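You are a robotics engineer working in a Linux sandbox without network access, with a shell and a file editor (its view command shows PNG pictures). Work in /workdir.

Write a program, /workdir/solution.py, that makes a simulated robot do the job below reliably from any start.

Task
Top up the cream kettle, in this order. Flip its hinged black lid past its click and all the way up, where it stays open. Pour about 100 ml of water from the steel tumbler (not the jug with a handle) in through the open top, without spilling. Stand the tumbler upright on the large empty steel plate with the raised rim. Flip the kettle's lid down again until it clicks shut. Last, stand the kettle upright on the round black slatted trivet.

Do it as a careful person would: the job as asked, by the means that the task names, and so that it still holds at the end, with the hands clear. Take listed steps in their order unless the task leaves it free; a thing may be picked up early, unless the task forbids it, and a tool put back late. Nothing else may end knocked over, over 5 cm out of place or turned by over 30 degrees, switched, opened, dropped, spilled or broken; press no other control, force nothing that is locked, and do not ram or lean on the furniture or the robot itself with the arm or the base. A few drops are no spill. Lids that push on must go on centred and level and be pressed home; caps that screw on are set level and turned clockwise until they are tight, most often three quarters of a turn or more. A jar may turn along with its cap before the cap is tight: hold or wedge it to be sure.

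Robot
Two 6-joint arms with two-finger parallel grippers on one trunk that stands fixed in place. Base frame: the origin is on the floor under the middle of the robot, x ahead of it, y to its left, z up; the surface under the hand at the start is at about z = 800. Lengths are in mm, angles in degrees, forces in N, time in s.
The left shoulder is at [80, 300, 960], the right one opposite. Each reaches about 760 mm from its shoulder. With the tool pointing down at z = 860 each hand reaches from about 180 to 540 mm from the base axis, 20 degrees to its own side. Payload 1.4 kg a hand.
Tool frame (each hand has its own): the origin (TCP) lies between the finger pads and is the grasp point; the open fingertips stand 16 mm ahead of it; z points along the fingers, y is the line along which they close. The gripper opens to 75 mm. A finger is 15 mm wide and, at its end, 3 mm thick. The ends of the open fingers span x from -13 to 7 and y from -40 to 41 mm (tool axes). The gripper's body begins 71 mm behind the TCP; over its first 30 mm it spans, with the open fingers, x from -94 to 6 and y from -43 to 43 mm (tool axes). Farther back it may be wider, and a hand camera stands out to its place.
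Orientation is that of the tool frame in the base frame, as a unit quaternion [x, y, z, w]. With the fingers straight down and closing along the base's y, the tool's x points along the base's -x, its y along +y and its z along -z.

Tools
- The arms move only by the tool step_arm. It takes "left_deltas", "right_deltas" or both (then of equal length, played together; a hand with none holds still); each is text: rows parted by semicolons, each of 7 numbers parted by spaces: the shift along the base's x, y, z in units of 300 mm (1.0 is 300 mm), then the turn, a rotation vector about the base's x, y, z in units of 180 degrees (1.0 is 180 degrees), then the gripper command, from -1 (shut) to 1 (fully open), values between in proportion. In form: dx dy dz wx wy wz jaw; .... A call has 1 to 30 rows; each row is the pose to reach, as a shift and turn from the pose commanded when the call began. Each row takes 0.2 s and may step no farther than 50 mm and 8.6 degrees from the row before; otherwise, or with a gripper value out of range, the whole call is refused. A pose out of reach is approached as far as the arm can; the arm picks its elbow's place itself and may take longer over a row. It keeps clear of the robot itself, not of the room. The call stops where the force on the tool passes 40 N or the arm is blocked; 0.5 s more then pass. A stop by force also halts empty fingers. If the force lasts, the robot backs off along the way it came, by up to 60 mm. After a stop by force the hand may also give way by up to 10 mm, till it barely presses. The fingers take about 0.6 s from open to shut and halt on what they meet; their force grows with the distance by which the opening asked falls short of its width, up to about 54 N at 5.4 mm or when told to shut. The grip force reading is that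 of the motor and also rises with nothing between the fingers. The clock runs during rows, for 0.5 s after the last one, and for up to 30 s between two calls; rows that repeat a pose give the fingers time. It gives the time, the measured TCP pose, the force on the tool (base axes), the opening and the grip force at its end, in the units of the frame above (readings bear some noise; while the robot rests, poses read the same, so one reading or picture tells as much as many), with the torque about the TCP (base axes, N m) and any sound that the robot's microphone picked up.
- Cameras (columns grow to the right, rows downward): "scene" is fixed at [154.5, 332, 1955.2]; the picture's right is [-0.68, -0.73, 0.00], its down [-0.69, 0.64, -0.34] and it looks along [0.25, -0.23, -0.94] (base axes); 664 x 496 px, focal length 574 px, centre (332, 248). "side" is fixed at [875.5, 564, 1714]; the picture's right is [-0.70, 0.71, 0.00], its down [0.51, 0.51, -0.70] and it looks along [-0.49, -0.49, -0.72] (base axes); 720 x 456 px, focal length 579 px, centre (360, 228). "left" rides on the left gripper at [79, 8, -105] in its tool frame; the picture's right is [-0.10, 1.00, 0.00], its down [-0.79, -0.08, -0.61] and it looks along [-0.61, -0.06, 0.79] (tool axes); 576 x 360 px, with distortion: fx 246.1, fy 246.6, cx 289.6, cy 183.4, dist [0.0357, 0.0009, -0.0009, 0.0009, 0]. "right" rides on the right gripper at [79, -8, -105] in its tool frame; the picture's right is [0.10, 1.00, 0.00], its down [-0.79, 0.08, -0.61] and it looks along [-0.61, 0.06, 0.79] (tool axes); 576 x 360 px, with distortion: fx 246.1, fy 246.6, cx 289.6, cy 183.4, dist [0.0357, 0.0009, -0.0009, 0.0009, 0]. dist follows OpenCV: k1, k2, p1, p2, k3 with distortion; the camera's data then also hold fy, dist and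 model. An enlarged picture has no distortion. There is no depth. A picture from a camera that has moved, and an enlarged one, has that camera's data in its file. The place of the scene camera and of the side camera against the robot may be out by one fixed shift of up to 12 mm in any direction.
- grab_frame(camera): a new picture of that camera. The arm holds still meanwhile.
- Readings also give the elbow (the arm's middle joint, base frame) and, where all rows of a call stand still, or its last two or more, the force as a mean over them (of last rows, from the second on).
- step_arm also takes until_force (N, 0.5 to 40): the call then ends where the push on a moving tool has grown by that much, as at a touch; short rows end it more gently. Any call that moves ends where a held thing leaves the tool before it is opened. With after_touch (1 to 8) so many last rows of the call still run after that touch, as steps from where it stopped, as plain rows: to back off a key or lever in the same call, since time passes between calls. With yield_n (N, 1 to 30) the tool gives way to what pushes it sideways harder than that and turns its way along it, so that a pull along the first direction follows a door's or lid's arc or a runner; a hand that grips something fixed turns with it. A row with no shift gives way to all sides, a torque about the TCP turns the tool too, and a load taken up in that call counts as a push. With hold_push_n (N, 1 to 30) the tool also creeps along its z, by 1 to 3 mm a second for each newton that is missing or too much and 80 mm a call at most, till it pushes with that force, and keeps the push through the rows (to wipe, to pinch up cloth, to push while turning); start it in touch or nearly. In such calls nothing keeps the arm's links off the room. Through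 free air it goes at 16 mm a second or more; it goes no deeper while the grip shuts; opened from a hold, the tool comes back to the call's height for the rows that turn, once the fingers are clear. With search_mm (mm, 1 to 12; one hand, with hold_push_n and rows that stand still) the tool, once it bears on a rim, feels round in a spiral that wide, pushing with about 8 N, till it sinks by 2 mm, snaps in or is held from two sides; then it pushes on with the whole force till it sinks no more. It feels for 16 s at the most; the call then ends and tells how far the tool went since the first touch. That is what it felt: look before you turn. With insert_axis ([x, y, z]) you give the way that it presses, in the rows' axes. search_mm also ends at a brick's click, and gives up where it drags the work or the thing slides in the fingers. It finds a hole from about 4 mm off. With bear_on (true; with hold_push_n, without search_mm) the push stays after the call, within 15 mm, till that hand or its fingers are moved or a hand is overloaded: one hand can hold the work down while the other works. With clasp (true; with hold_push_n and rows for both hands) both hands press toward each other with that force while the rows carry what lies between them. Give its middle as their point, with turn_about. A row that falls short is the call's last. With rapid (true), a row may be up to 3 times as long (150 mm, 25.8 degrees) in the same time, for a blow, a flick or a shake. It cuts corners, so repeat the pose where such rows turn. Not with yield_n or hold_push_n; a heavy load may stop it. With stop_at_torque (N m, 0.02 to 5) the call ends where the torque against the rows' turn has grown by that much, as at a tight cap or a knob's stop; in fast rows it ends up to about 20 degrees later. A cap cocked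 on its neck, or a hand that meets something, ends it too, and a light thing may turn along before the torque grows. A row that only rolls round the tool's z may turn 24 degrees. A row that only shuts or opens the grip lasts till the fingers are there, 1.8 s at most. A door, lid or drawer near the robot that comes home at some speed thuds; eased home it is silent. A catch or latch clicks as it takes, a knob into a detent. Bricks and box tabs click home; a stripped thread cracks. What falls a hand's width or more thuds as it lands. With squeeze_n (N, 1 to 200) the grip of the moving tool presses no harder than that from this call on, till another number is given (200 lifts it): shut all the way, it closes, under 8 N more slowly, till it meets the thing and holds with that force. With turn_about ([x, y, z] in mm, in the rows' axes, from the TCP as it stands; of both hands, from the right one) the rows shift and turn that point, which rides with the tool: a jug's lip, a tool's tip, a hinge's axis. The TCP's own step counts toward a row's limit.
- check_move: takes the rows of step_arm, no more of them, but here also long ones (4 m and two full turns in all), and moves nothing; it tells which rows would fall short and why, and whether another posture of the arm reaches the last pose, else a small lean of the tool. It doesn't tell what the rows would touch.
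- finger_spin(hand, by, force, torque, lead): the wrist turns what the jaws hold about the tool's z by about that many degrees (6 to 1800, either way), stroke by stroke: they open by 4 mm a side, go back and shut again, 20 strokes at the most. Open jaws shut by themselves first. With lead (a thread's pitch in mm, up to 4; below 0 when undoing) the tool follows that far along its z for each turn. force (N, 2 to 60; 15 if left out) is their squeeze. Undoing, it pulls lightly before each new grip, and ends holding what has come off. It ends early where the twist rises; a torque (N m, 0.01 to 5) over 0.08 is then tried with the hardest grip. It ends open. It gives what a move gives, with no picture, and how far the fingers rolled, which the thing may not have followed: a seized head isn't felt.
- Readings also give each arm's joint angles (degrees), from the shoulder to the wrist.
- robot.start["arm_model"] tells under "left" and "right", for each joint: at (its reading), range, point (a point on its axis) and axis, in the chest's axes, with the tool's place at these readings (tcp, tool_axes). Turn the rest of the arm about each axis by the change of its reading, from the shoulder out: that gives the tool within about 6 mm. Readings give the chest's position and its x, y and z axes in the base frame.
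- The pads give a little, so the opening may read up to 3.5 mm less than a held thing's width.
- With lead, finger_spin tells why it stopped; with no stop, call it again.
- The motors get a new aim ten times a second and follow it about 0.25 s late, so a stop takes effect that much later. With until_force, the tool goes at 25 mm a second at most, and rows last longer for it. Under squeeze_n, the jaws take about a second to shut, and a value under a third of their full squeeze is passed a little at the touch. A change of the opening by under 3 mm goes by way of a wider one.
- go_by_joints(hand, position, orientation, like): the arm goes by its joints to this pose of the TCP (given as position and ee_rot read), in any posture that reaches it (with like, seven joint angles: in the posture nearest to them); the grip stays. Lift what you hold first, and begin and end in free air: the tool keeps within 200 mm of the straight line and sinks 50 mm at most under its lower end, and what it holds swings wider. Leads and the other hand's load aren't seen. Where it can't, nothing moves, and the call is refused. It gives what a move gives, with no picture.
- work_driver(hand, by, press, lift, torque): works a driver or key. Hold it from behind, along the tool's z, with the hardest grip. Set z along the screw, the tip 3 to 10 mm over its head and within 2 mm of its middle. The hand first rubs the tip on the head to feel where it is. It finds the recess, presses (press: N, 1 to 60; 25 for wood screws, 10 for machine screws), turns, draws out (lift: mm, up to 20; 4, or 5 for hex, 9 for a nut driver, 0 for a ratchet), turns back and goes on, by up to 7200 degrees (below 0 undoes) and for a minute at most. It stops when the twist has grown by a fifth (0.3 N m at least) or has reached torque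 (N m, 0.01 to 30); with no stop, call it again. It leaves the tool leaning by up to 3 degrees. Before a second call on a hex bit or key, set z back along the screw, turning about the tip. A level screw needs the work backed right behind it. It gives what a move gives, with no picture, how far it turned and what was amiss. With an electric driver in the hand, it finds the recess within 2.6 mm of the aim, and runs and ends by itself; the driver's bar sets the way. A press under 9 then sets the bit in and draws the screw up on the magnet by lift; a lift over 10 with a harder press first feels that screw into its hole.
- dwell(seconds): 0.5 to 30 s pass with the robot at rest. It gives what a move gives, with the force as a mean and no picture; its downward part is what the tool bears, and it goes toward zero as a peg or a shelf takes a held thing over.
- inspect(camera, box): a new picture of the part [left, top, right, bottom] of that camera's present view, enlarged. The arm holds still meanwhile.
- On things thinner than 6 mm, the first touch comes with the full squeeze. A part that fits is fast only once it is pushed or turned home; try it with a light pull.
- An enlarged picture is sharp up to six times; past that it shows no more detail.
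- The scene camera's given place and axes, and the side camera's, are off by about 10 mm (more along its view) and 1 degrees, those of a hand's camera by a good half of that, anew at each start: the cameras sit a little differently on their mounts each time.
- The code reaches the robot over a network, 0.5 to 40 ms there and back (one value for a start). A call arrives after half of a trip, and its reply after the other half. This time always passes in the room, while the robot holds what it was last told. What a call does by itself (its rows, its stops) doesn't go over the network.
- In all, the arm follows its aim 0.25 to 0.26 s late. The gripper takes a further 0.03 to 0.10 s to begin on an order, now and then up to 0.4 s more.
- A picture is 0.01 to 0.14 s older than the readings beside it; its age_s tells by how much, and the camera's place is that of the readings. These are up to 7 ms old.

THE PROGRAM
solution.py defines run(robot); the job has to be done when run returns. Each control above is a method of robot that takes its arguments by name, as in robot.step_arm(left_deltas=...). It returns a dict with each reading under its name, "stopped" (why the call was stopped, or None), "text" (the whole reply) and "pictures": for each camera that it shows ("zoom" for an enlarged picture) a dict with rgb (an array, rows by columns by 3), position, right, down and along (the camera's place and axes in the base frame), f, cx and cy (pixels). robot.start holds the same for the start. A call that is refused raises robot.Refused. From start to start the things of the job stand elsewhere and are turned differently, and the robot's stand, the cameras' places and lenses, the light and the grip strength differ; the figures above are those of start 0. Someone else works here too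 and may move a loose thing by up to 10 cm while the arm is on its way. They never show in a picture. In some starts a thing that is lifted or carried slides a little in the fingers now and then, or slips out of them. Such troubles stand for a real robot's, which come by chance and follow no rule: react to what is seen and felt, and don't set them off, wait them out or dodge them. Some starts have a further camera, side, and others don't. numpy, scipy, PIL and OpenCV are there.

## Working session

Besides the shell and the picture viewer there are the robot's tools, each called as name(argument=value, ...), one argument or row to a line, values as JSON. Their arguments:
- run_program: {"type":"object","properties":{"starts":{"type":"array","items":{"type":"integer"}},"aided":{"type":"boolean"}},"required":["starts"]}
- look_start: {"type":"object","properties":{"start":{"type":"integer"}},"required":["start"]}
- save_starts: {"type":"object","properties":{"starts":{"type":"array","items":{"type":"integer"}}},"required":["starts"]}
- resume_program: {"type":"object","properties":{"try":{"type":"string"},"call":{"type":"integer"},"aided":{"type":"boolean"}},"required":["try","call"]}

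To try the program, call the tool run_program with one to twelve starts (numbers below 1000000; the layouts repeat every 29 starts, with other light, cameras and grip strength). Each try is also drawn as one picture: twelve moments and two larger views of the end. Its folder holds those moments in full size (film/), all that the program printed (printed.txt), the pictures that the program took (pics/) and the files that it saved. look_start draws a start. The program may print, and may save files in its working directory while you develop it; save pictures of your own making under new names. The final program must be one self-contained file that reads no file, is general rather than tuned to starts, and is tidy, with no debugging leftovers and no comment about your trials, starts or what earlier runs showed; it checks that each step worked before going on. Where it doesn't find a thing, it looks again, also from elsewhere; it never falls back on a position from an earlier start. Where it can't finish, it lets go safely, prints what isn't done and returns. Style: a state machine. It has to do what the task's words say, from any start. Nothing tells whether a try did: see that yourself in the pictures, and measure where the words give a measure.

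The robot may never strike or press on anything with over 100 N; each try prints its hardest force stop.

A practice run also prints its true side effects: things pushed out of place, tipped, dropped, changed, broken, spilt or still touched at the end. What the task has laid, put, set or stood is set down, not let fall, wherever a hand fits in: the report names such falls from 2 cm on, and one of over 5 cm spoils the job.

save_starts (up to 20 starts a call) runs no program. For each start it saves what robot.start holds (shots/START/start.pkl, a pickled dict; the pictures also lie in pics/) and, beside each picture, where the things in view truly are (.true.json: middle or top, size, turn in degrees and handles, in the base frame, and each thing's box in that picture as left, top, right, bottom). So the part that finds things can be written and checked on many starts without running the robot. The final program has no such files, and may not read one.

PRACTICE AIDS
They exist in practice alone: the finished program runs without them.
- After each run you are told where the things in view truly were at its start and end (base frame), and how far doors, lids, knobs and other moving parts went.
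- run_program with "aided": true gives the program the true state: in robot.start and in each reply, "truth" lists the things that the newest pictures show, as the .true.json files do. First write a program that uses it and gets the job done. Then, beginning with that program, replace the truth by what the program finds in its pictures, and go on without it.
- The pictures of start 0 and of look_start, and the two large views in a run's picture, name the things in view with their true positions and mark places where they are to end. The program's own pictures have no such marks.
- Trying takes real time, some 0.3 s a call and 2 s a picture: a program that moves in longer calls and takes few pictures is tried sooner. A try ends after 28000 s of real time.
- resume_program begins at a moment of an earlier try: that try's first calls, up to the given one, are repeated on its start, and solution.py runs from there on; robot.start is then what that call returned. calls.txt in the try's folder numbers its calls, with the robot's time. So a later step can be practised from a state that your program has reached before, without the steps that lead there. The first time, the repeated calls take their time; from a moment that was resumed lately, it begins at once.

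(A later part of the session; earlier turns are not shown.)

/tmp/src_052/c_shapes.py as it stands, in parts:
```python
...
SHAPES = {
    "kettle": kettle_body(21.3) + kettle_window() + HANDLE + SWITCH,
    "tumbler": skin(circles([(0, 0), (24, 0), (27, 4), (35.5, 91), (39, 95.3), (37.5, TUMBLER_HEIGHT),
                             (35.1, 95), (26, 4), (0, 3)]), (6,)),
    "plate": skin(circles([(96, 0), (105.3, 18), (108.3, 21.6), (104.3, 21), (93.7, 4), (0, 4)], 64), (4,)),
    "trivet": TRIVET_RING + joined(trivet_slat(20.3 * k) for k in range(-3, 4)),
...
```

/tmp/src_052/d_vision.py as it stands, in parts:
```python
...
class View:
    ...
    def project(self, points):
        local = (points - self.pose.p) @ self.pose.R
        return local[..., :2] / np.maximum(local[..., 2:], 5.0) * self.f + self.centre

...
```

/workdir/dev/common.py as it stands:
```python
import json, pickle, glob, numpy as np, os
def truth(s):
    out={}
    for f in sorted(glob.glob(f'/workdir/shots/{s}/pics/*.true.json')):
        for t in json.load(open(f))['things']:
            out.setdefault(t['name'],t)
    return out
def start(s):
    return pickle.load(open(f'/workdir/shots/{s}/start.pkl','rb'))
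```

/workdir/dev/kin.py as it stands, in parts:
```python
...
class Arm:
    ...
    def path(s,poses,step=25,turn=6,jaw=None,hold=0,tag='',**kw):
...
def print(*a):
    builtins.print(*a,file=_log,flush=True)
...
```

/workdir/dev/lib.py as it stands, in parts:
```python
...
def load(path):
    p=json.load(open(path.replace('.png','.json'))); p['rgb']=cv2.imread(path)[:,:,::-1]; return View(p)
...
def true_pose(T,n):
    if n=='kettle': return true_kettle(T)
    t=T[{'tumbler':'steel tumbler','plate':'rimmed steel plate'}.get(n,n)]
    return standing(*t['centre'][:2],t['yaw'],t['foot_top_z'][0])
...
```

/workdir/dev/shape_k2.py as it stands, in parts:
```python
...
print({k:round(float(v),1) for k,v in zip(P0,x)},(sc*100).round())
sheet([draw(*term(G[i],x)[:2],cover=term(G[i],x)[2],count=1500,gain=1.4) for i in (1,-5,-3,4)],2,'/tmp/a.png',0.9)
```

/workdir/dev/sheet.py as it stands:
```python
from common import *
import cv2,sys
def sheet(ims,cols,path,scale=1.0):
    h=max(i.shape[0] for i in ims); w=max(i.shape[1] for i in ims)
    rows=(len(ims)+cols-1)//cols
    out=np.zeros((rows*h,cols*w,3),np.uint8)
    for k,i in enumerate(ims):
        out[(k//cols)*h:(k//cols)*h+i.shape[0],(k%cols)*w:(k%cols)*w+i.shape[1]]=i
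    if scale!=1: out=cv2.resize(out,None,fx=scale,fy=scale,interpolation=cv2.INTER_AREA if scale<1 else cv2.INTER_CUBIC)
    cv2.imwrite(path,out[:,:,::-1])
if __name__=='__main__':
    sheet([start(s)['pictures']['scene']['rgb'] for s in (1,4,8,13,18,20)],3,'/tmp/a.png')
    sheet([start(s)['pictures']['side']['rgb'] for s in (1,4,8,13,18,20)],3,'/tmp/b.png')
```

run_program(
  starts=[31002,31417,40123,51234,62345,73446,84572,95685,106797,217892,328911,439025],
)

```text
start 31002: the program ran to its end; ended at 529 s after 237 calls; force stops 0; side effects: none; picture: runs/053_start31002/film.png
truly, at the start (base frame, mm): kettle lid middle [621.0, -83.0, 999.0], turned to -0.0 degrees (shut 0.0, open 82.0); steel tumbler middle [572.0, 65.0, 848.0], turned 28.0 degrees; kettle middle [620.0, -111.0, 898.0], turned -90.0 degrees; rimmed steel plate middle [543.0, 335.0, 811.0], turned 174.0 degrees; trivet middle [580.0, -310.0, 809.0], turned -90.0 degrees; kettle switch middle [523.0, -135.0, 822.0], turned to -0.0 degrees (shut 0.0, open 14.0); kitchen scale tare button middle [729.0, -370.0, 819.0], slid to -0.0 (shut 0.0, open 2.0); spoon middle [732.0, 245.0, 809.0], turned -88.0 degrees; noodle saucepan middle [799.0, 332.0, 846.0], turned -87.0 degrees; kitchen scale middle [815.0, -315.0, 809.0], turned -90.0 degrees; school tiffin box lid middle [785.0, 75.0, 852.0], turned -90.0 degrees
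truly, at the end (base frame, mm): kettle lid middle [581.0, -309.0, 1017.0], turned to -0.0 degrees (shut 0.0, open 82.0); steel tumbler middle [542.0, 333.0, 852.0], turned 49.0 degrees; kettle middle [553.0, -316.0, 916.0], turned -165.0 degrees; rimmed steel plate middle [543.0, 335.0, 811.0], turned 174.0 degrees; trivet middle [580.0, -310.0, 809.0], turned -90.0 degrees; kettle switch middle [505.0, -229.0, 840.0], turned to 0.0 degrees (shut 0.0, open 14.0)
truly, parts that move: kettle lid turns from 0 (shut) to 82 (open) degrees: -0 at the start, -0 to 82 on the way, -0 at the end; kettle switch turns from 0 (shut) to 14 (open) degrees: -0 at the start, -0 to -0 on the way, 0 at the end; kitchen scale tare button slides from 0 (shut) to 2 (open) mm: -0 at the start, -0 to -0 on the way, -0 at the end; blender speed dial turns from 0 (shut) to 120 (open) degrees: 0 at the start, 0 to 0 on the way, 0 at the end
About 102 ml have been poured.
The kettle is topped up and stands on the trivet; the tumbler stands on the plate.

start 31417: the program ran to its end; ended at 526 s after 235 calls; force stops 0; side effects: none; picture: runs/053_start31417/film.png
truly, at the start (base frame, mm): kettle lid middle [621.0, -33.0, 999.0], turned to -0.0 degrees (shut 0.0, open 82.0); steel tumbler middle [495.0, 165.0, 848.0], turned -67.0 degrees; kettle middle [620.0, -61.0, 898.0], turned -90.0 degrees; rimmed steel plate middle [569.0, 346.0, 811.0], turned -93.0 degrees; trivet middle [541.0, -294.0, 809.0], turned -95.0 degrees; kettle switch middle [523.0, -85.0, 822.0], turned to -0.0 degrees (shut 0.0, open 14.0); kitchen scale tare button middle [729.0, -320.0, 819.0], slid to -0.0 (shut 0.0, open 2.0); spoon middle [732.0, 295.0, 809.0], turned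 -88.0 degrees; noodle saucepan middle [799.0, 382.0, 846.0], turned -87.0 degrees; kitchen scale middle [815.0, -265.0, 809.0], turned -90.0 degrees; school tiffin box lid middle [785.0, 125.0, 852.0], turned -90.0 degrees; school tiffin box middle [785.0, 125.0, 828.0], turned -90.0 degrees
truly, at the end (base frame, mm): kettle lid middle [536.0, -268.0, 1017.0], turned to -0.0 degrees (shut 0.0, open 82.0); steel tumbler middle [559.0, 352.0, 852.0], turned -35.0 degrees; kettle middle [545.0, -294.0, 916.0], turned -70.0 degrees; rimmed steel plate middle [569.0, 346.0, 811.0], turned -93.0 degrees; trivet middle [541.0, -294.0, 809.0], turned -95.0 degrees; kettle switch middle [463.0, -350.0, 840.0], turned to 0.0 degrees (shut 0.0, open 14.0)
truly, parts that move: kettle lid turns from 0 (shut) to 82 (open) degrees: -0 at the start, -0 to 82 on the way, -0 at the end; kettle switch turns from 0 (shut) to 14 (open) degrees: -0 at the start, -0 to -0 on the way, 0 at the end; kitchen scale tare button slides from 0 (shut) to 2 (open) mm: -0 at the start, -0 to -0 on the way, -0 at the end; blender speed dial turns from 0 (shut) to 120 (open) degrees: 0 at the start, 0 to 0 on the way, 0 at the end; blender drive turns from 0 (shut) to 180 (open) degrees: 0 at the start, 0 to 0 on the way, 0 at the end; left grocery cupboard door turns from 0 (shut) to 108 (open) degrees: 0 at the start, 0 to 0 on the way, 0 at the end
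About 108 ml have been poured.
The kettle is topped up and stands on the trivet; the tumbler stands on the plate.

start 40123: the program ran to its end; ended at 471 s after 213 calls; force stops 0; side effects: none; picture: runs/053_start40123/film.png
truly, at the start (base frame, mm): kettle lid middle [509.0, -16.0, 999.0], turned to -0.0 degrees (shut 0.0, open 82.0); steel tumbler middle [545.0, 198.0, 848.0], turned 61.0 degrees; kettle middle [506.0, 12.0, 898.0], turned 98.0 degrees; rimmed steel plate middle [529.0, 524.0, 811.0], turned -94.0 degrees; trivet middle [558.0, -244.0, 809.0], turned 173.0 degrees; kettle switch middle [598.0, 49.0, 822.0], turned to -0.0 degrees (shut 0.0, open 14.0); kitchen scale tare button middle [729.0, -270.0, 819.0], slid to -0.0 (shut 0.0, open 2.0); spoon middle [732.0, 345.0, 809.0], turned -88.0 degrees; school tiffin box lid middle [785.0, 175.0, 852.0], turned -90.0 degrees; school tiffin box middle [785.0, 175.0, 828.0], turned -90.0 degrees; kitchen scale middle [815.0, -215.0, 809.0], turned -90.0 degrees; noodle saucepan middle [799.0, 432.0, 846.0], turned -87.0 degrees
truly, at the end (base frame, mm): kettle lid middle [575.0, -228.0, 1017.0], turned to -0.0 degrees (shut 0.0, open 82.0); steel tumbler middle [529.0, 518.0, 852.0], turned 94.0 degrees; kettle middle [550.0, -240.0, 916.0], turned -153.0 degrees; rimmed steel plate middle [529.0, 524.0, 811.0], turned -94.0 degrees; trivet middle [558.0, -244.0, 809.0], turned 173.0 degrees; kettle switch middle [485.0, -164.0, 840.0], turned to 0.0 degrees (shut 0.0, open 14.0)
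truly, parts that move: kettle lid turns from 0 (shut) to 82 (open) degrees: -0 at the start, -0 to 82 on the way, -0 at the end; kettle switch turns from 0 (shut) to 14 (open) degrees: -0 at the start, -0 to -0 on the way, 0 at the end; kitchen scale tare button slides from 0 (shut) to 2 (open) mm: -0 at the start, -0 to -0 on the way, -0 at the end; blender speed dial turns from 0 (shut) to 120 (open) degrees: 0 at the start, 0 to 0 on the way, 0 at the end; left grocery cupboard door turns from 0 (shut) to 108 (open) degrees: 0 at the start, 0 to 0 on the way, 0 at the end
About 99 ml have been poured.
The kettle is topped up and stands on the trivet; the tumbler stands on the plate.

start 51234: the program ran to its end; ended at 448 s after 206 calls; force stops 0; side effects: none; picture: runs/053_start51234/film.png
truly, at the start (base frame, mm): kettle lid middle [571.0, -155.0, 999.0], turned to -0.0 degrees (shut 0.0, open 82.0); steel tumbler middle [655.0, 63.0, 848.0], turned -115.0 degrees; kettle middle [565.0, -127.0, 898.0], turned 102.0 degrees; rimmed steel plate middle [582.0, 258.0, 811.0], turned -79.0 degrees; trivet middle [630.0, -360.0, 809.0], turned -90.0 degrees; kettle switch middle [655.0, -84.0, 822.0], turned to -0.0 degrees (shut 0.0, open 14.0); kitchen scale tare button middle [779.0, -420.0, 819.0], slid to -0.0 (shut 0.0, open 2.0); spoon middle [782.0, 195.0, 809.0], turned -88.0 degrees
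truly, at the end (base frame, mm): kettle lid middle [630.0, -361.0, 1017.0], turned to -0.0 degrees (shut 0.0, open 82.0); steel tumbler middle [580.0, 256.0, 852.0], turned -117.0 degrees; kettle middle [602.0, -366.0, 916.0], turned -169.0 degrees; rimmed steel plate middle [582.0, 258.0, 811.0], turned -79.0 degrees; trivet middle [630.0, -360.0, 809.0], turned -90.0 degrees; kettle switch middle [560.0, -276.0, 840.0], turned to 0.0 degrees (shut 0.0, open 14.0)
truly, parts that move: kettle lid turns from 0 (shut) to 82 (open) degrees: -0 at the start, -0 to 82 on the way, -0 at the end; kettle switch turns from 0 (shut) to 14 (open) degrees: -0 at the start, -0 to -0 on the way, 0 at the end; kitchen scale tare button slides from 0 (shut) to 2 (open) mm: -0 at the start, -0 to -0 on the way, -0 at the end; blender speed dial turns from 0 (shut) to 120 (open) degrees: 0 at the start, 0 to 0 on the way, 0 at the end
About 102 ml have been poured.
The kettle is topped up and stands on the trivet; the tumbler stands on the plate.

start 62345: the program ran to its end; ended at 350 s after 170 calls; force stops 0; side effects: none; picture: runs/053_start62345/film.png
truly, at the start (base frame, mm): kettle lid middle [521.0, 17.0, 999.0], turned to -0.0 degrees (shut 0.0, open 82.0); steel tumbler middle [542.0, 171.0, 848.0], turned -22.0 degrees; kettle middle [520.0, -11.0, 898.0], turned -90.0 degrees; rimmed steel plate middle [450.0, 414.0, 811.0], turned -87.0 degrees; trivet middle [480.0, -210.0, 809.0], turned -90.0 degrees; kitchen scale tare button middle [629.0, -270.0, 819.0], slid to -0.0 (shut 0.0, open 2.0); spoon middle [632.0, 345.0, 809.0], turned -88.0 degrees; kettle switch middle [423.0, -35.0, 822.0], turned to -0.0 degrees (shut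 0.0, open 14.0); school tiffin box lid middle [685.0, 175.0, 852.0], turned -90.0 degrees; school tiffin box middle [685.0, 175.0, 828.0], turned -90.0 degrees; kitchen scale middle [715.0, -215.0, 809.0], turned -90.0 degrees; noodle saucepan middle [699.0, 432.0, 846.0], turned -87.0 degrees; fork middle [748.0, 315.0, 811.0], turned -90.0 degrees; masala cup middle [805.0, 375.0, 811.0], turned -90.0 degrees; checked dish cloth middle [714.0, -7.0, 802.0], its own corners [[610.0, 95.0, 804.0], [612.0, -111.0, 801.0], [819.0, -107.0, 801.0], [815.0, 95.0, 801.0]], 100% lying open
truly, at the end (base frame, mm): kettle lid middle [482.0, -207.0, 1017.0], turned to -0.0 degrees (shut 0.0, open 82.0); steel tumbler middle [449.0, 410.0, 852.0], turned 0.0 degrees; kettle middle [498.0, -230.0, 916.0], turned -55.0 degrees; rimmed steel plate middle [450.0, 414.0, 811.0], turned -87.0 degrees; trivet middle [480.0, -210.0, 809.0], turned -90.0 degrees; kettle switch middle [433.0, -305.0, 840.0], turned to 0.0 degrees (shut 0.0, open 14.0)
truly, parts that move: kettle lid turns from 0 (shut) to 82 (open) degrees: -0 at the start, -0 to 82 on the way, -0 at the end; kitchen scale tare button slides from 0 (shut) to 2 (open) mm: -0 at the start, -0 to -0 on the way, -0 at the end; kettle switch turns from 0 (shut) to 14 (open) degrees: -0 at the start, -0 to -0 on the way, 0 at the end; blender speed dial turns from 0 (shut) to 120 (open) degrees: 0 at the start, 0 to 0 on the way, 0 at the end; left grocery cupboard door turns from 0 (shut) to 108 (open) degrees: 0 at the start, 0 to 0 on the way, 0 at the end
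About 107 ml have been poured.
The kettle is topped up and stands on the trivet; the tumbler stands on the plate.

start 73446: the program ran to its end; ended at 466 s after 208 calls; force stops 0; side effects: none; picture: runs/053_start73446/film.png
truly, at the start (base frame, mm): kettle lid middle [481.0, -26.0, 999.0], turned to -0.0 degrees (shut 0.0, open 82.0); steel tumbler middle [446.0, 267.0, 848.0], turned -108.0 degrees; kettle middle [482.0, 2.0, 898.0], turned 88.0 degrees; rimmed steel plate middle [457.0, 463.0, 811.0], turned -8.0 degrees; trivet middle [480.0, -260.0, 809.0], turned -90.0 degrees; kitchen scale tare button middle [629.0, -320.0, 819.0], slid to -0.0 (shut 0.0, open 2.0); kitchen scale middle [715.0, -265.0, 809.0], turned -90.0 degrees; spoon middle [632.0, 295.0, 809.0], turned -88.0 degrees; kettle switch middle [579.0, 24.0, 822.0], turned to -0.0 degrees (shut 0.0, open 14.0); checked dish cloth middle [714.0, -57.0, 802.0], its own corners [[610.0, 45.0, 804.0], [612.0, -161.0, 801.0], [819.0, -157.0, 801.0], [815.0, 45.0, 801.0]], 100% lying open; noodle saucepan middle [699.0, 382.0, 846.0], turned -87.0 degrees; school tiffin box lid middle [685.0, 125.0, 852.0], turned -90.0 degrees; school tiffin box middle [685.0, 125.0, 828.0], turned -90.0 degrees
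truly, at the end (base frame, mm): kettle lid middle [480.0, -255.0, 1017.0], turned to -0.0 degrees (shut 0.0, open 82.0); steel tumbler middle [455.0, 461.0, 852.0], turned -89.0 degrees; kettle middle [489.0, -281.0, 916.0], turned -71.0 degrees; rimmed steel plate middle [457.0, 463.0, 811.0], turned -8.0 degrees; trivet middle [480.0, -260.0, 809.0], turned -90.0 degrees; kettle switch middle [406.0, -336.0, 840.0], turned to 0.0 degrees (shut 0.0, open 14.0)
truly, parts that move: kettle lid turns from 0 (shut) to 82 (open) degrees: -0 at the start, -0 to 82 on the way, -0 at the end; kitchen scale tare button slides from 0 (shut) to 2 (open) mm: -0 at the start, -0 to -0 on the way, -0 at the end; kettle switch turns from 0 (shut) to 14 (open) degrees: -0 at the start, -0 to -0 on the way, 0 at the end; blender speed dial turns from 0 (shut) to 120 (open) degrees: 0 at the start, 0 to 0 on the way, 0 at the end; left grocery cupboard door turns from 0 (shut) to 108 (open) degrees: 0 at the start, 0 to 0 on the way, 0 at the end
About 105 ml have been poured.
The kettle is topped up and stands on the trivet; the tumbler stands on the plate.

start 84572: the program ran to its end; ended at 468 s after 214 calls; force stops 0; side effects: none; picture: runs/053_start84572/film.png
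truly, at the start (base frame, mm): kettle lid middle [515.0, -101.0, 999.0], turned to -0.0 degrees (shut 0.0, open 82.0); steel tumbler middle [520.0, 111.0, 848.0], turned -91.0 degrees; kettle middle [524.0, -74.0, 898.0], turned 72.0 degrees; rimmed steel plate middle [467.0, 322.0, 811.0], turned 0.0 degrees; trivet middle [470.0, -345.0, 809.0], turned -5.0 degrees; kitchen scale tare button middle [679.0, -370.0, 819.0], slid to -0.0 (shut 0.0, open 2.0); spoon middle [682.0, 245.0, 809.0], turned -88.0 degrees; kettle switch middle [623.0, -80.0, 822.0], turned to -0.0 degrees (shut 0.0, open 14.0); noodle saucepan middle [749.0, 332.0, 846.0], turned -87.0 degrees; kitchen scale middle [765.0, -315.0, 809.0], turned -90.0 degrees; school tiffin box lid middle [735.0, 75.0, 852.0], turned -90.0 degrees; school tiffin box middle [735.0, 75.0, 828.0], turned -90.0 degrees; checked dish cloth middle [764.0, -107.0, 802.0], its own corners [[660.0, -5.0, 804.0], [662.0, -211.0, 801.0], [869.0, -207.0, 801.0], [865.0, -5.0, 801.0]], 100% lying open; fork middle [798.0, 215.0, 811.0], turned -90.0 degrees
truly, at the end (base frame, mm): kettle lid middle [476.0, -318.0, 1017.0], turned to -0.0 degrees (shut 0.0, open 82.0); steel tumbler middle [467.0, 325.0, 852.0], turned -65.0 degrees; kettle middle [478.0, -346.0, 916.0], turned -84.0 degrees; rimmed steel plate middle [467.0, 322.0, 811.0], turned 0.0 degrees; trivet middle [470.0, -345.0, 809.0], turned -5.0 degrees; kettle switch middle [385.0, -380.0, 840.0], turned to 0.0 degrees (shut 0.0, open 14.0)
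truly, parts that move: kettle lid turns from 0 (shut) to 82 (open) degrees: -0 at the start, -0 to 82 on the way, -0 at the end; kitchen scale tare button slides from 0 (shut) to 2 (open) mm: -0 at the start, -0 to -0 on the way, -0 at the end; kettle switch turns from 0 (shut) to 14 (open) degrees: -0 at the start, -0 to -0 on the way, 0 at the end; blender speed dial turns from 0 (shut) to 120 (open) degrees: 0 at the start, 0 to 0 on the way, 0 at the end
About 109 ml have been poured.
The kettle is topped up and stands on the trivet; the tumbler stands on the plate.

start 95685: the program ran to its end; ended at 467 s after 207 calls; force stops 0; side effects: none; picture: runs/053_start95685/film.png
truly, at the start (base frame, mm): kettle lid middle [522.0, -43.0, 999.0], turned to -0.0 degrees (shut 0.0, open 82.0); steel tumbler middle [458.0, 172.0, 848.0], turned 16.0 degrees; kettle middle [518.0, -15.0, 898.0], turned 100.0 degrees; rimmed steel plate middle [521.0, 369.0, 811.0], turned 93.0 degrees; trivet middle [481.0, -276.0, 809.0], turned 91.0 degrees; kitchen scale tare button middle [679.0, -320.0, 819.0], slid to -0.0 (shut 0.0, open 2.0); spoon middle [682.0, 295.0, 809.0], turned -88.0 degrees; kettle switch middle [609.0, 25.0, 822.0], turned to -0.0 degrees (shut 0.0, open 14.0); noodle saucepan middle [749.0, 382.0, 846.0], turned -87.0 degrees; kitchen scale middle [765.0, -265.0, 809.0], turned -90.0 degrees; school tiffin box lid middle [735.0, 125.0, 852.0], turned -90.0 degrees; school tiffin box middle [735.0, 125.0, 828.0], turned -90.0 degrees; fork middle [798.0, 265.0, 811.0], turned -90.0 degrees
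truly, at the end (base frame, mm): kettle lid middle [476.0, -272.0, 1017.0], turned to -0.0 degrees (shut 0.0, open 82.0); steel tumbler middle [519.0, 368.0, 852.0], turned 43.0 degrees; kettle middle [451.0, -284.0, 916.0], turned -152.0 degrees; rimmed steel plate middle [521.0, 369.0, 811.0], turned 93.0 degrees; trivet middle [481.0, -276.0, 809.0], turned 91.0 degrees; kettle switch middle [384.0, -210.0, 840.0], turned to 0.0 degrees (shut 0.0, open 14.0)
truly, parts that move: kettle lid turns from 0 (shut) to 82 (open) degrees: -0 at the start, -0 to 82 on the way, -0 at the end; kitchen scale tare button slides from 0 (shut) to 2 (open) mm: -0 at the start, -0 to -0 on the way, -0 at the end; kettle switch turns from 0 (shut) to 14 (open) degrees: -0 at the start, -0 to -0 on the way, 0 at the end; blender speed dial turns from 0 (shut) to 120 (open) degrees: 0 at the start, 0 to 0 on the way, 0 at the end; left grocery cupboard door turns from 0 (shut) to 108 (open) degrees: 0 at the start, 0 to 0 on the way, 0 at the end
About 101 ml have been poured.
The kettle is topped up and stands on the trivet; the tumbler stands on the plate.

start 106797: the program ran to its end; ended at 402 s after 188 calls; force stops 0; side effects: none; picture: runs/053_start106797/film.png
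truly, at the start (base frame, mm): kettle lid middle [457.0, -20.0, 999.0], turned to -0.0 degrees (shut 0.0, open 82.0); steel tumbler middle [509.0, 173.0, 848.0], turned 165.0 degrees; kettle middle [484.0, -28.0, 898.0], turned -14.0 degrees; rimmed steel plate middle [518.0, 454.0, 811.0], turned -90.0 degrees; trivet middle [486.0, -283.0, 809.0], turned -26.0 degrees; kettle switch middle [484.0, -127.0, 822.0], turned to -0.0 degrees (shut 0.0, open 14.0); kitchen scale tare button middle [679.0, -320.0, 819.0], slid to -0.0 (shut 0.0, open 2.0); spoon middle [682.0, 295.0, 809.0], turned -88.0 degrees; noodle saucepan middle [749.0, 382.0, 846.0], turned -87.0 degrees; kitchen scale middle [765.0, -265.0, 809.0], turned -90.0 degrees; school tiffin box lid middle [735.0, 125.0, 852.0], turned -90.0 degrees; school tiffin box middle [735.0, 125.0, 828.0], turned -90.0 degrees; fork middle [798.0, 265.0, 811.0], turned -90.0 degrees
truly, at the end (base frame, mm): kettle lid middle [481.0, -276.0, 1017.0], turned to -0.0 degrees (shut 0.0, open 82.0); steel tumbler middle [517.0, 453.0, 852.0], turned -152.0 degrees; kettle middle [489.0, -303.0, 916.0], turned -72.0 degrees; rimmed steel plate middle [518.0, 454.0, 811.0], turned -90.0 degrees; trivet middle [486.0, -283.0, 809.0], turned -26.0 degrees; kettle switch middle [405.0, -356.0, 840.0], turned to 0.0 degrees (shut 0.0, open 14.0)
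truly, parts that move: kettle lid turns from 0 (shut) to 82 (open) degrees: -0 at the start, -0 to 82 on the way, -0 at the end; kettle switch turns from 0 (shut) to 14 (open) degrees: -0 at the start, -0 to -0 on the way, 0 at the end; kitchen scale tare button slides from 0 (shut) to 2 (open) mm: -0 at the start, -0 to -0 on the way, -0 at the end; blender speed dial turns from 0 (shut) to 120 (open) degrees: 0 at the start, 0 to 0 on the way, 0 at the end
About 104 ml have been poured.
The kettle is topped up and stands on the trivet; the tumbler stands on the plate.

start 217892: the program ran to its end; ended at 416 s after 192 calls; force stops 0; side effects: none; picture: runs/053_start217892/film.png
truly, at the start (base frame, mm): kettle lid middle [487.0, -22.0, 999.0], turned to -0.0 degrees (shut 0.0, open 82.0); steel tumbler middle [487.0, 144.0, 848.0], turned 125.0 degrees; kettle middle [514.0, -30.0, 898.0], turned -14.0 degrees; rimmed steel plate middle [525.0, 334.0, 811.0], turned 179.0 degrees; trivet middle [494.0, -283.0, 809.0], turned -160.0 degrees; kettle switch middle [514.0, -129.0, 822.0], turned to -0.0 degrees (shut 0.0, open 14.0); kitchen scale tare button middle [679.0, -320.0, 819.0], slid to -0.0 (shut 0.0, open 2.0); spoon middle [682.0, 295.0, 809.0], turned -88.0 degrees; noodle saucepan middle [749.0, 382.0, 846.0], turned -87.0 degrees; kitchen scale middle [765.0, -265.0, 809.0], turned -90.0 degrees; school tiffin box lid middle [735.0, 125.0, 852.0], turned -90.0 degrees; school tiffin box middle [735.0, 125.0, 828.0], turned -90.0 degrees; fork middle [798.0, 265.0, 811.0], turned -90.0 degrees; checked dish cloth middle [764.0, -57.0, 802.0], its own corners [[660.0, 45.0, 804.0], [662.0, -161.0, 801.0], [869.0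, -157.0, 801.0], [865.0, 45.0, 801.0]], 100% lying open
truly, at the end (base frame, mm): kettle lid middle [502.0, -270.0, 1017.0], turned to -0.0 degrees (shut 0.0, open 82.0); steel tumbler middle [525.0, 330.0, 852.0], turned 144.0 degrees; kettle middle [508.0, -297.0, 916.0], turned -76.0 degrees; rimmed steel plate middle [525.0, 334.0, 811.0], turned 179.0 degrees; trivet middle [494.0, -283.0, 809.0], turned -160.0 degrees; kettle switch middle [420.0, -344.0, 840.0], turned to 0.0 degrees (shut 0.0, open 14.0)
truly, parts that move: kettle lid turns from 0 (shut) to 82 (open) degrees: -0 at the start, -0 to 82 on the way, -0 at the end; kettle switch turns from 0 (shut) to 14 (open) degrees: -0 at the start, -0 to -0 on the way, 0 at the end; kitchen scale tare button slides from 0 (shut) to 2 (open) mm: -0 at the start, -0 to -0 on the way, -0 at the end; blender speed dial turns from 0 (shut) to 120 (open) degrees: 0 at the start, 0 to 0 on the way, 0 at the end; left grocery cupboard door turns from 0 (shut) to 108 (open) degrees: 0 at the start, 0 to 0 on the way, 0 at the end
About 101 ml have been poured.
The kettle is topped up and stands on the trivet; the tumbler stands on the plate.

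start 328911: the program ran to its end; ended at 356 s after 172 calls; force stops 0; side effects: none; picture: runs/053_start328911/film.png
truly, at the start (base frame, mm): kettle lid middle [571.0, 17.0, 999.0], turned to -0.0 degrees (shut 0.0, open 82.0); steel tumbler middle [495.0, 219.0, 848.0], turned -126.0 degrees; kettle middle [570.0, -11.0, 898.0], turned -90.0 degrees; rimmed steel plate middle [498.0, 439.0, 811.0], turned 28.0 degrees; trivet middle [530.0, -210.0, 809.0], turned -90.0 degrees; kettle switch middle [473.0, -35.0, 822.0], turned to -0.0 degrees (shut 0.0, open 14.0); kitchen scale tare button middle [679.0, -270.0, 819.0], slid to -0.0 (shut 0.0, open 2.0); spoon middle [682.0, 345.0, 809.0], turned -88.0 degrees; school tiffin box lid middle [735.0, 175.0, 852.0], turned -90.0 degrees; school tiffin box middle [735.0, 175.0, 828.0], turned -90.0 degrees; kitchen scale middle [765.0, -215.0, 809.0], turned -90.0 degrees; noodle saucepan middle [749.0, 432.0, 846.0], turned -87.0 degrees; fork middle [798.0, 315.0, 811.0], turned -90.0 degrees
truly, at the end (base frame, mm): kettle lid middle [528.0, -203.0, 1017.0], turned to -0.0 degrees (shut 0.0, open 82.0); steel tumbler middle [498.0, 439.0, 852.0], turned -99.0 degrees; kettle middle [540.0, -228.0, 916.0], turned -63.0 degrees; rimmed steel plate middle [498.0, 439.0, 811.0], turned 28.0 degrees; trivet middle [530.0, -210.0, 809.0], turned -90.0 degrees; kettle switch middle [465.0, -293.0, 840.0], turned to 0.0 degrees (shut 0.0, open 14.0)
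truly, parts that move: kettle lid turns from 0 (shut) to 82 (open) degrees: -0 at the start, -0 to 82 on the way, -0 at the end; kettle switch turns from 0 (shut) to 14 (open) degrees: -0 at the start, -0 to -0 on the way, 0 at the end; kitchen scale tare button slides from 0 (shut) to 2 (open) mm: -0 at the start, -0 to -0 on the way, -0 at the end; blender speed dial turns from 0 (shut) to 120 (open) degrees: 0 at the start, 0 to 0 on the way, 0 at the end; blender drive turns from 0 (shut) to 180 (open) degrees: 0 at the start, 0 to 0 on the way, 0 at the end; left grocery cupboard door turns from 0 (shut) to 108 (open) degrees: 0 at the start, 0 to 0 on the way, 0 at the end
About 97 ml have been poured.
The kettle is topped up and stands on the trivet; the tumbler stands on the plate.

start 439025: the program ran to its end; ended at 414 s after 194 calls; force stops 0; side effects: none; picture: runs/053_start439025/film.png
truly, at the start (base frame, mm): kettle lid middle [467.0, 0.0, 999.0], turned to -0.0 degrees (shut 0.0, open 82.0); steel tumbler middle [561.0, 188.0, 848.0], turned 34.0 degrees; kettle middle [494.0, 7.0, 898.0], turned 14.0 degrees; rimmed steel plate middle [500.0, 373.0, 811.0], turned 179.0 degrees; trivet middle [519.0, -261.0, 809.0], turned 2.0 degrees; kettle switch middle [542.0, -81.0, 822.0], turned to -0.0 degrees (shut 0.0, open 14.0); kitchen scale tare button middle [679.0, -320.0, 819.0], slid to -0.0 (shut 0.0, open 2.0); spoon middle [682.0, 295.0, 809.0], turned -88.0 degrees; noodle saucepan middle [749.0, 382.0, 846.0], turned -87.0 degrees; kitchen scale middle [765.0, -265.0, 809.0], turned -90.0 degrees; school tiffin box lid middle [735.0, 125.0, 852.0], turned -90.0 degrees; school tiffin box middle [735.0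, 125.0, 828.0], turned -90.0 degrees; fork middle [798.0, 265.0, 811.0], turned -90.0 degrees; checked dish cloth middle [764.0, -57.0, 802.0], its own corners [[660.0, 45.0, 804.0], [662.0, -161.0, 801.0], [869.0, -157.0, 801.0], [865.0, 45.0, 801.0]], 100% lying open
truly, at the end (base frame, mm): kettle lid middle [517.0, -259.0, 1017.0], turned to -0.0 degrees (shut 0.0, open 82.0); steel tumbler middle [499.0, 375.0, 852.0], turned 55.0 degrees; kettle middle [526.0, -285.0, 916.0], turned -71.0 degrees; rimmed steel plate middle [500.0, 373.0, 811.0], turned 179.0 degrees; trivet middle [519.0, -261.0, 809.0], turned 2.0 degrees; kettle switch middle [443.0, -340.0, 840.0], turned to 0.0 degrees (shut 0.0, open 14.0)
truly, parts that move: kettle lid turns from 0 (shut) to 82 (open) degrees: -0 at the start, -0 to 82 on the way, -0 at the end; kettle switch turns from 0 (shut) to 14 (open) degrees: -0 at the start, -0 to -0 on the way, 0 at the end; kitchen scale tare button slides from 0 (shut) to 2 (open) mm: -0 at the start, -0 to -0 on the way, -0 at the end; blender speed dial turns from 0 (shut) to 120 (open) degrees: 0 at the start, 0 to 0 on the way, 0 at the end
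About 102 ml have been poured.
The kettle is topped up and stands on the trivet; the tumbler stands on the plate.
```

```bash
cd /workdir; ls runs/053_start51234 runs/053_start51234/film; tail -22 runs/053_start51234/calls.txt | cut -c1-140; cat runs/053*/printed.txt | sort | uniq -c
```

```text
runs/053_start51234:
calls.txt
film
film.png
pics
printed.txt
solution.py

runs/053_start51234/film:
00_0s.png
01_14s.png
02_32s.png
03_52s.png
04_101s.png
05_127s.png
06_171s.png
07_236s.png
08_283s.png
09_336s.png
10_374s.png
11_448s.png
185 413.6 s step_arm
186 415.1 s step_arm
187 416.4 s step_arm
188 417.7 s step_arm
189 417.7 s inspect
190 419.5 s inspect
191 420.5 s step_arm
192 422.6 s step_arm
193 429.2 s step_arm
194 429.2 s inspect
195 430.6 s inspect
196 432.6 s inspect
197 434.0 s step_arm
198 435.7 s step_arm
199 437.0 s step_arm
200 438.8 s step_arm
201 438.8 s inspect
202 445.6 s step_arm
203 445.6 s inspect
204 447.3 s inspect
205 447.6 s inspect
206 447.9 s inspect
      2 About 101 ml have been poured.
      3 About 102 ml have been poured.
      1 About 104 ml have been poured.
      1 About 105 ml have been poured.
      1 About 107 ml have been poured.
      1 About 108 ml have been poured.
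      1 About 109 ml have been poured.
      1 About 97 ml have been poured.
      1 About 99 ml have been poured.
     12 The kettle is topped up and stands on the trivet; the tumbler stands on the plate.
```

View /workdir/runs/053_start51234/film.png

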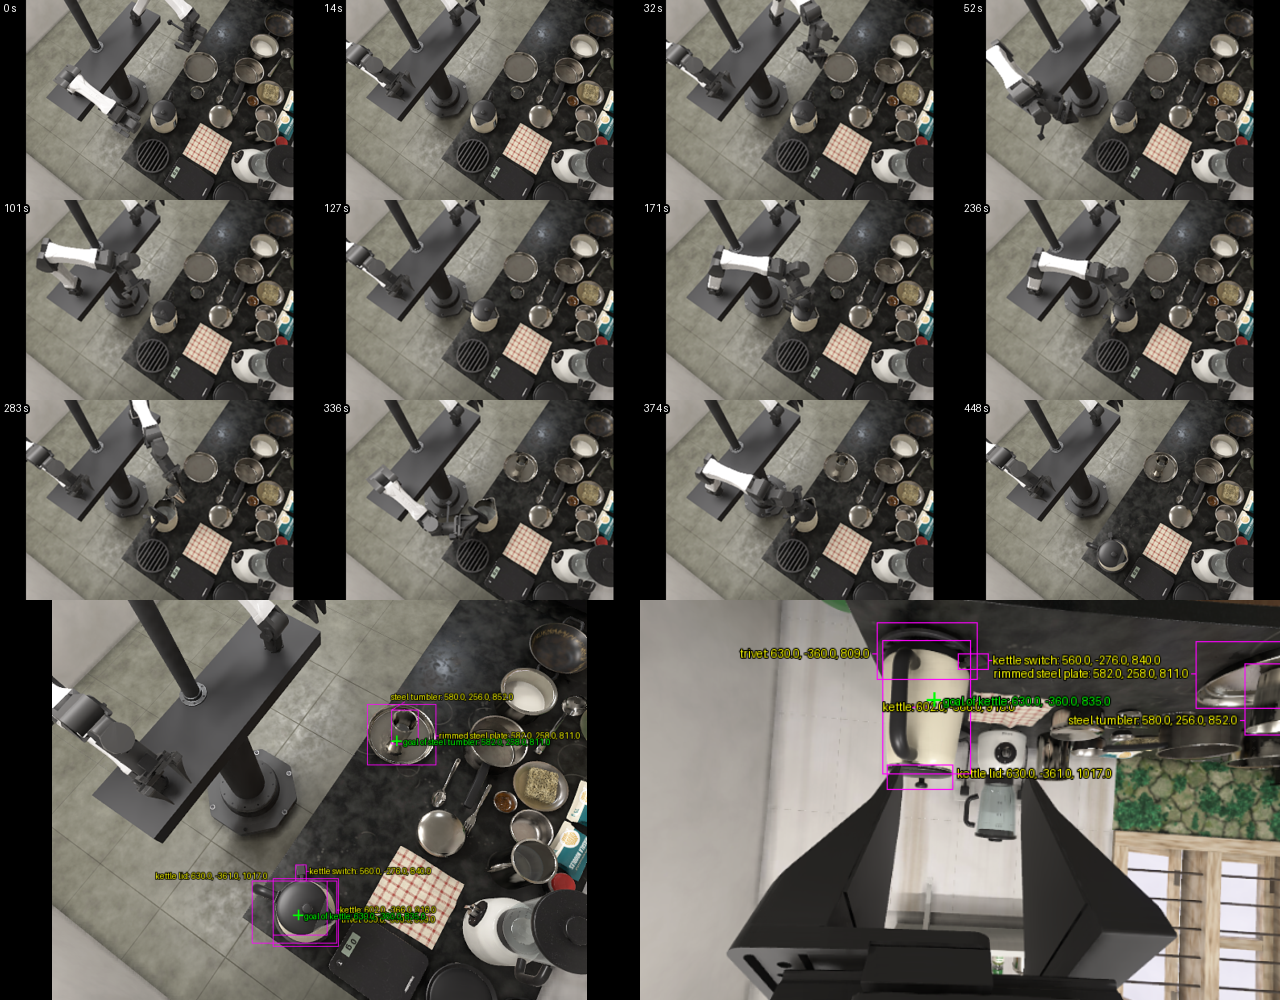

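```bash
cd /workdir/dev && cat > /tmp/ends.py <<'EOF'
from lib import *
import glob
ends=[];hops=[]
for d in sorted(glob.glob('/workdir/runs/053_*'),key=lambda p:int(p.split('start')[1])):
    v=load(d+'/pics/000_scene.png'); im=cv2.imread(sorted(glob.glob(d+'/film/*.png'))[-1]); s=int(d.split('start')[1]); T=truth(s%29)
    uv=v.project(np.array([true_pose(T,n).p for n in SHAPES])); c=(uv.min(0)+uv.max(0))/2; h=np.ptp(uv,axis=0).max()/2+60
    k=400/(2*h); M=np.array([[k,0,200-k*c[0]],[0,k,200-k*c[1]]]); e=cv2.warpAffine(im,M,(400,400),flags=cv2.INTER_CUBIC)
    e=(255*(e/255.)**.7).astype(np.uint8); cv2.putText(e,str(s),(4,16),0,.6,(0,255,255),1); ends.append(e)
    calls=[l.split() for l in open(d+'/calls.txt') if l[0].isdigit()]
    print(s,''.join(c[3][0] for c in calls[-40:]))
cv2.imwrite('/tmp/a.png',np.vstack([np.hstack(ends[i:i+4]) for i in (0,4,8)]))
EOF
./py /tmp/ends.py; grep -n "def see_kettle" -A18 ../src/i_eyes.py
```

```text
31002 sssssssiiiiisisiisssssiisssiiissssisiiii
31417 sssssssiiiiisisiisssssiisssiiissssisiiii
40123 sssiiiiisisiisssssiisssiiigiiissssisiiii
51234 sssssssiiiiisisiisssssiisssiiissssisiiii
62345 ssssssiiiiisisiisssssiisssiiissssissiiii
73446 sssssssiiiiisisiisssssiisssiiissssisiiii
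84572 sssssssiiiiisisiisssssiisssiiissssisiiii
95685 sssssssiiiiisisiisssssiisssiiissssisiiii
106797 sssssssiiiiisisiisssssiisssiiissssisiiii
217892 sssssssiiiiisisiisssssiisssiiissssisiiii
328911 sssssssiiiiisisiisssssiisssiiissssisiiii
439025 siiiiisisiisssssiisssiiisssiiissssisiiii
214:    def see_kettle(self, arm):
215-        """Find the kettle that a hand has set down. Tells whether its place is known."""
216-        held = arm.pose @ arm.load.pose
217-        pose, support = fit_swivelled(self.look(held(KETTLE_BOUNDS)), self.room.shape("kettle"), held, arm.pose.p,
218-                                      self.cover("kettle"))
219-        note_pose("swivel", "kettle", pose, "sup", support)  #D
220-        if support > self.SURE and nose_dip(pose):
221-            self.room.poses["kettle"] = pose
222-            return True
223-        return self.check("kettle")
224-
225-    def see_tumbler(self, arm, fresh):
226-        """Find how the tumbler lies in the hand. Tells by how many mm or degrees it has slid from a fresh grip."""
227-        pose, slide, support = fit_held(self.picture(arm.name, arm.mount), fresh, fingers(arm.gap) + PALM)
228-        note_pose("see_load", "tumbler", arm.pose @ pose, "slide", slide, "sup", support, "gap", arm.gap)  #D
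229-        if support < self.SURE:
230-            return np.inf
231-        arm.load.pose = pose
232-        return slide
```

View /tmp/a.png

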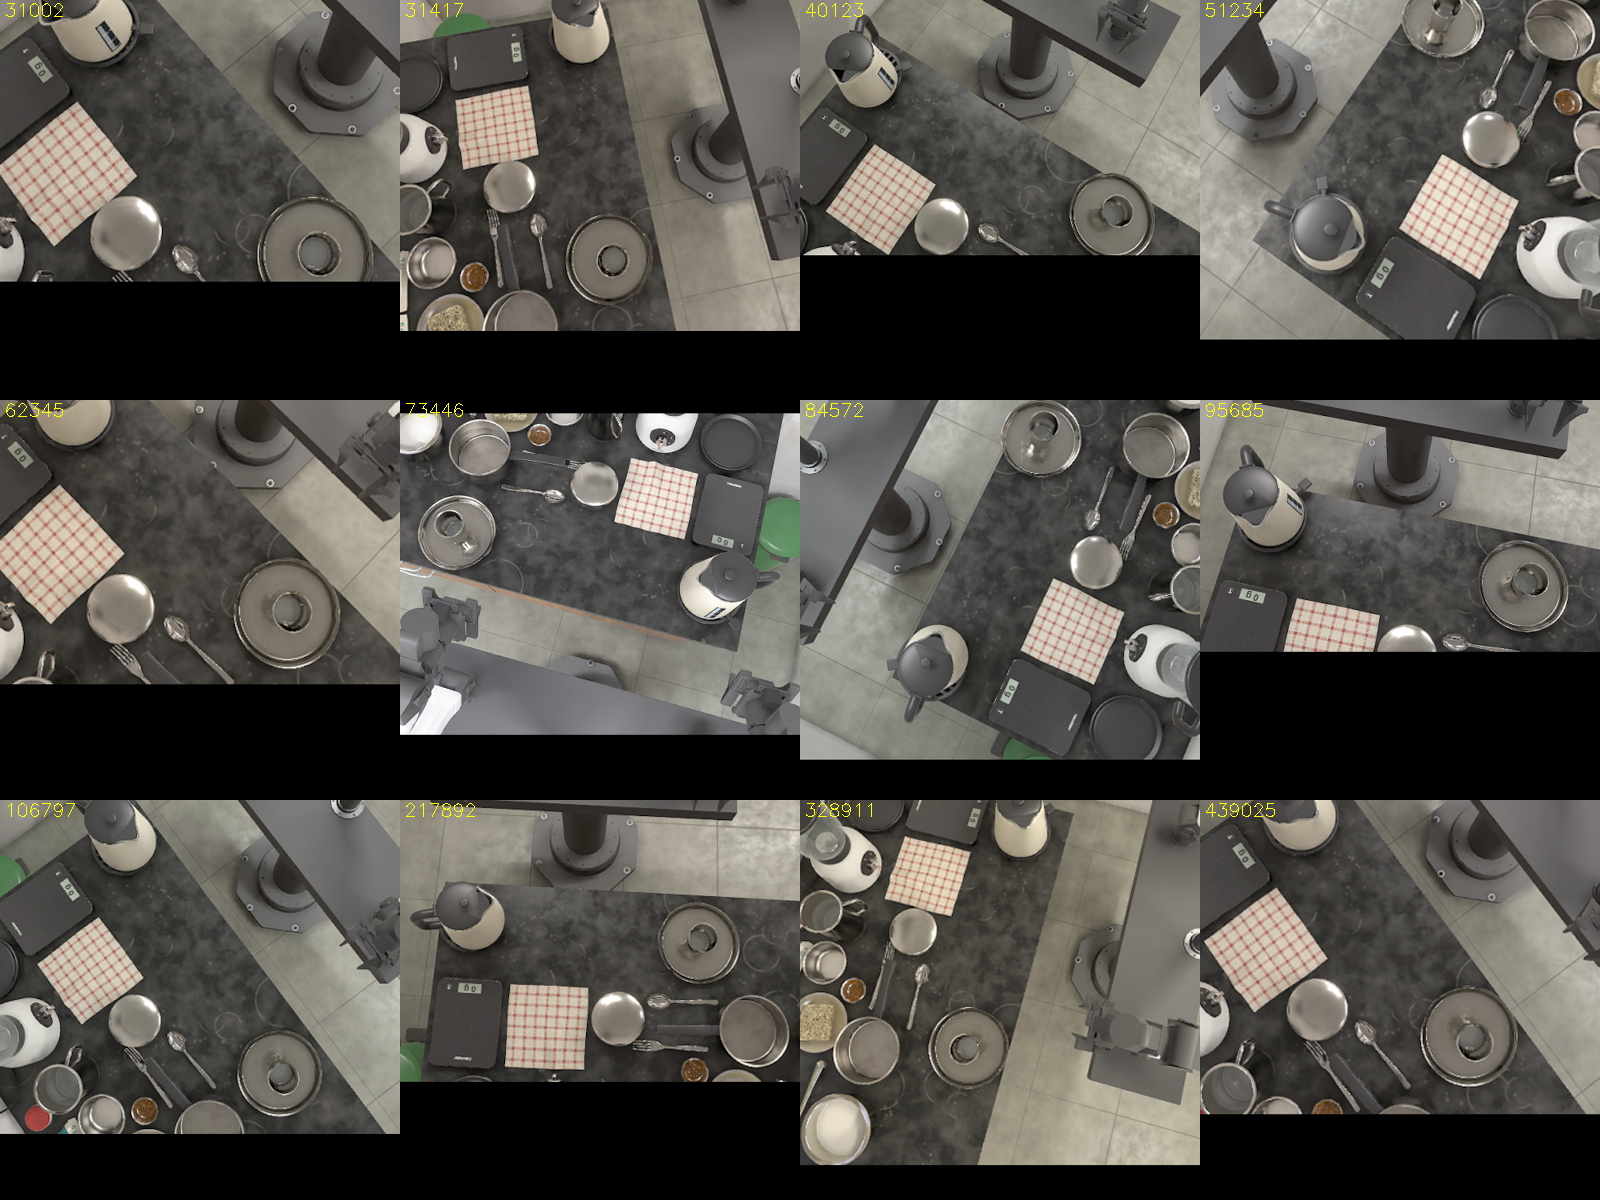

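```bash
cd /workdir/dev && cat > /tmp/hops.py <<'EOF'
from lib import *
import glob
rows=[]
for s,idx in ((40123,(-13,-11,-8,-7,-4)),(439025,(-13,-11,-10,-7,-4)),(51234,(-10,-8,-7,-5,-4))):
    P=sorted(glob.glob(f'/workdir/runs/053_start{s}/pics/*.png')); row=[]
    for i in idx:
        e=cv2.resize(cv2.imread(P[i]),(360,260),interpolation=cv2.INTER_AREA); e=(255*(e/255.)**.7).astype(np.uint8); cv2.putText(e,f'{s} {os.path.basename(P[i])}',(4,16),0,.5,(0,255,255),1); row.append(e)
    rows.append(np.hstack(row))
cv2.imwrite('/tmp/a.png',np.vstack(rows))
EOF
./py /tmp/hops.py
```

```text
(no output)
```

View /tmp/a.png

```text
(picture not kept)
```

```bash
cd /workdir && cmp solution.py runs/053_start51234/solution.py && echo same; grep -n "#" solution.py | cut -c1-150; grep -n "^import\|^from\|print(" solution.py; python3 -m pyflakes solution.py 2>&1 | head
```

```text
same
30:# ---------------------------------------------------------------- geometry
114:# ---------------------------------------------------------------- meshes
204:# ---------------------------------------------------------------- shapes
206:# The kettle's frame stands on its axis, with x toward the handle and the hinge.
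296:# ---------------------------------------------------------------- outlines in pictures
515:# ---------------------------------------------------------------- arms
518:STIFFNESS = np.radians([80e3, 80e3, 80e3, 10e3, 10e3, 10e3])    # N mm to the degree
519:FRICTION = np.array([0.12, 0.25, 0.35, 0.32, 0.17, 0.17])       # degrees by which a joint trails
572:        self.aim = self.reading         # where the hand is meant to be
573:        self.command = self.reading     # the order for that, from which the next rows count
574:        self.sent = self.reading        # what the robot has been told in all, corrections included
733:# ---------------------------------------------------------------- what is where
839:# ---------------------------------------------------------------- choosing grips
841:LID_SWING = 92.0        # the soft wrist has to be led past the lid's stop
843:KETTLE_WEIGHT = 15.0    # with the joints' friction under it
1175:# ---------------------------------------------------------------- finding things
1364:    SURE = 0.5      # share of an outline that lies on edges when the thing is really there
1370:        self.usual = dict.fromkeys(SHAPES, 0.0)     # the support that each thing had when first found
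1371:        self.doubts = {}                            # where a camera has last missed a thing
1575:# ---------------------------------------------------------------- water
1578:EXTRA_TILT = 2.7    # degrees of tilt for the water that banks up behind the lip
1631:# ---------------------------------------------------------------- the job
1647:        self.grasp = None       # the grasp under way
1648:        self.turn = 0.0         # by how much the kettle is to be turned
1649:        self.detour = None      # where the kettle is to stand for pouring, if it stands out of reach
1650:        self.spot = None        # the pose in which the kettle is to be set down
1651:        self.seat = None        # the hand's pose on the handle, in the kettle's frame
1652:        self.weak_side = 0 * Z  # toward where the trivet would tip
1653:        self.hold = None        # the grasp of the tumbler, in its own frame
1654:        self.water = None       # millilitres in the tumbler before pouring
1655:        self.lost = set()       # things that were searched for in vain
1674:    # ---- moves that the states share
1847:    # ---- states
1952:            # A slow tilt would let the water creep down the tumbler's outside.
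7:import copy
8:from dataclasses import dataclass, replace
9:from itertools import product
11:import cv2
12:import numpy as np
13:from scipy import ndimage
14:from scipy.optimize import least_squares
15:from scipy.spatial import cKDTree
16:from scipy.spatial.transform import Rotation
1665:                print(f"{state.__name__}: {trouble}")
1973:            print(f"About {self.water - left:.0f} ml have been poured.")
2048:            print("Not done:", "; ".join(self.undone()))
2050:            print("The kettle is topped up and stands on the trivet; the tumbler stands on the plate.")
2062:                print(f"give_up: {trouble}")
python3.13: No module named pyflakes
```

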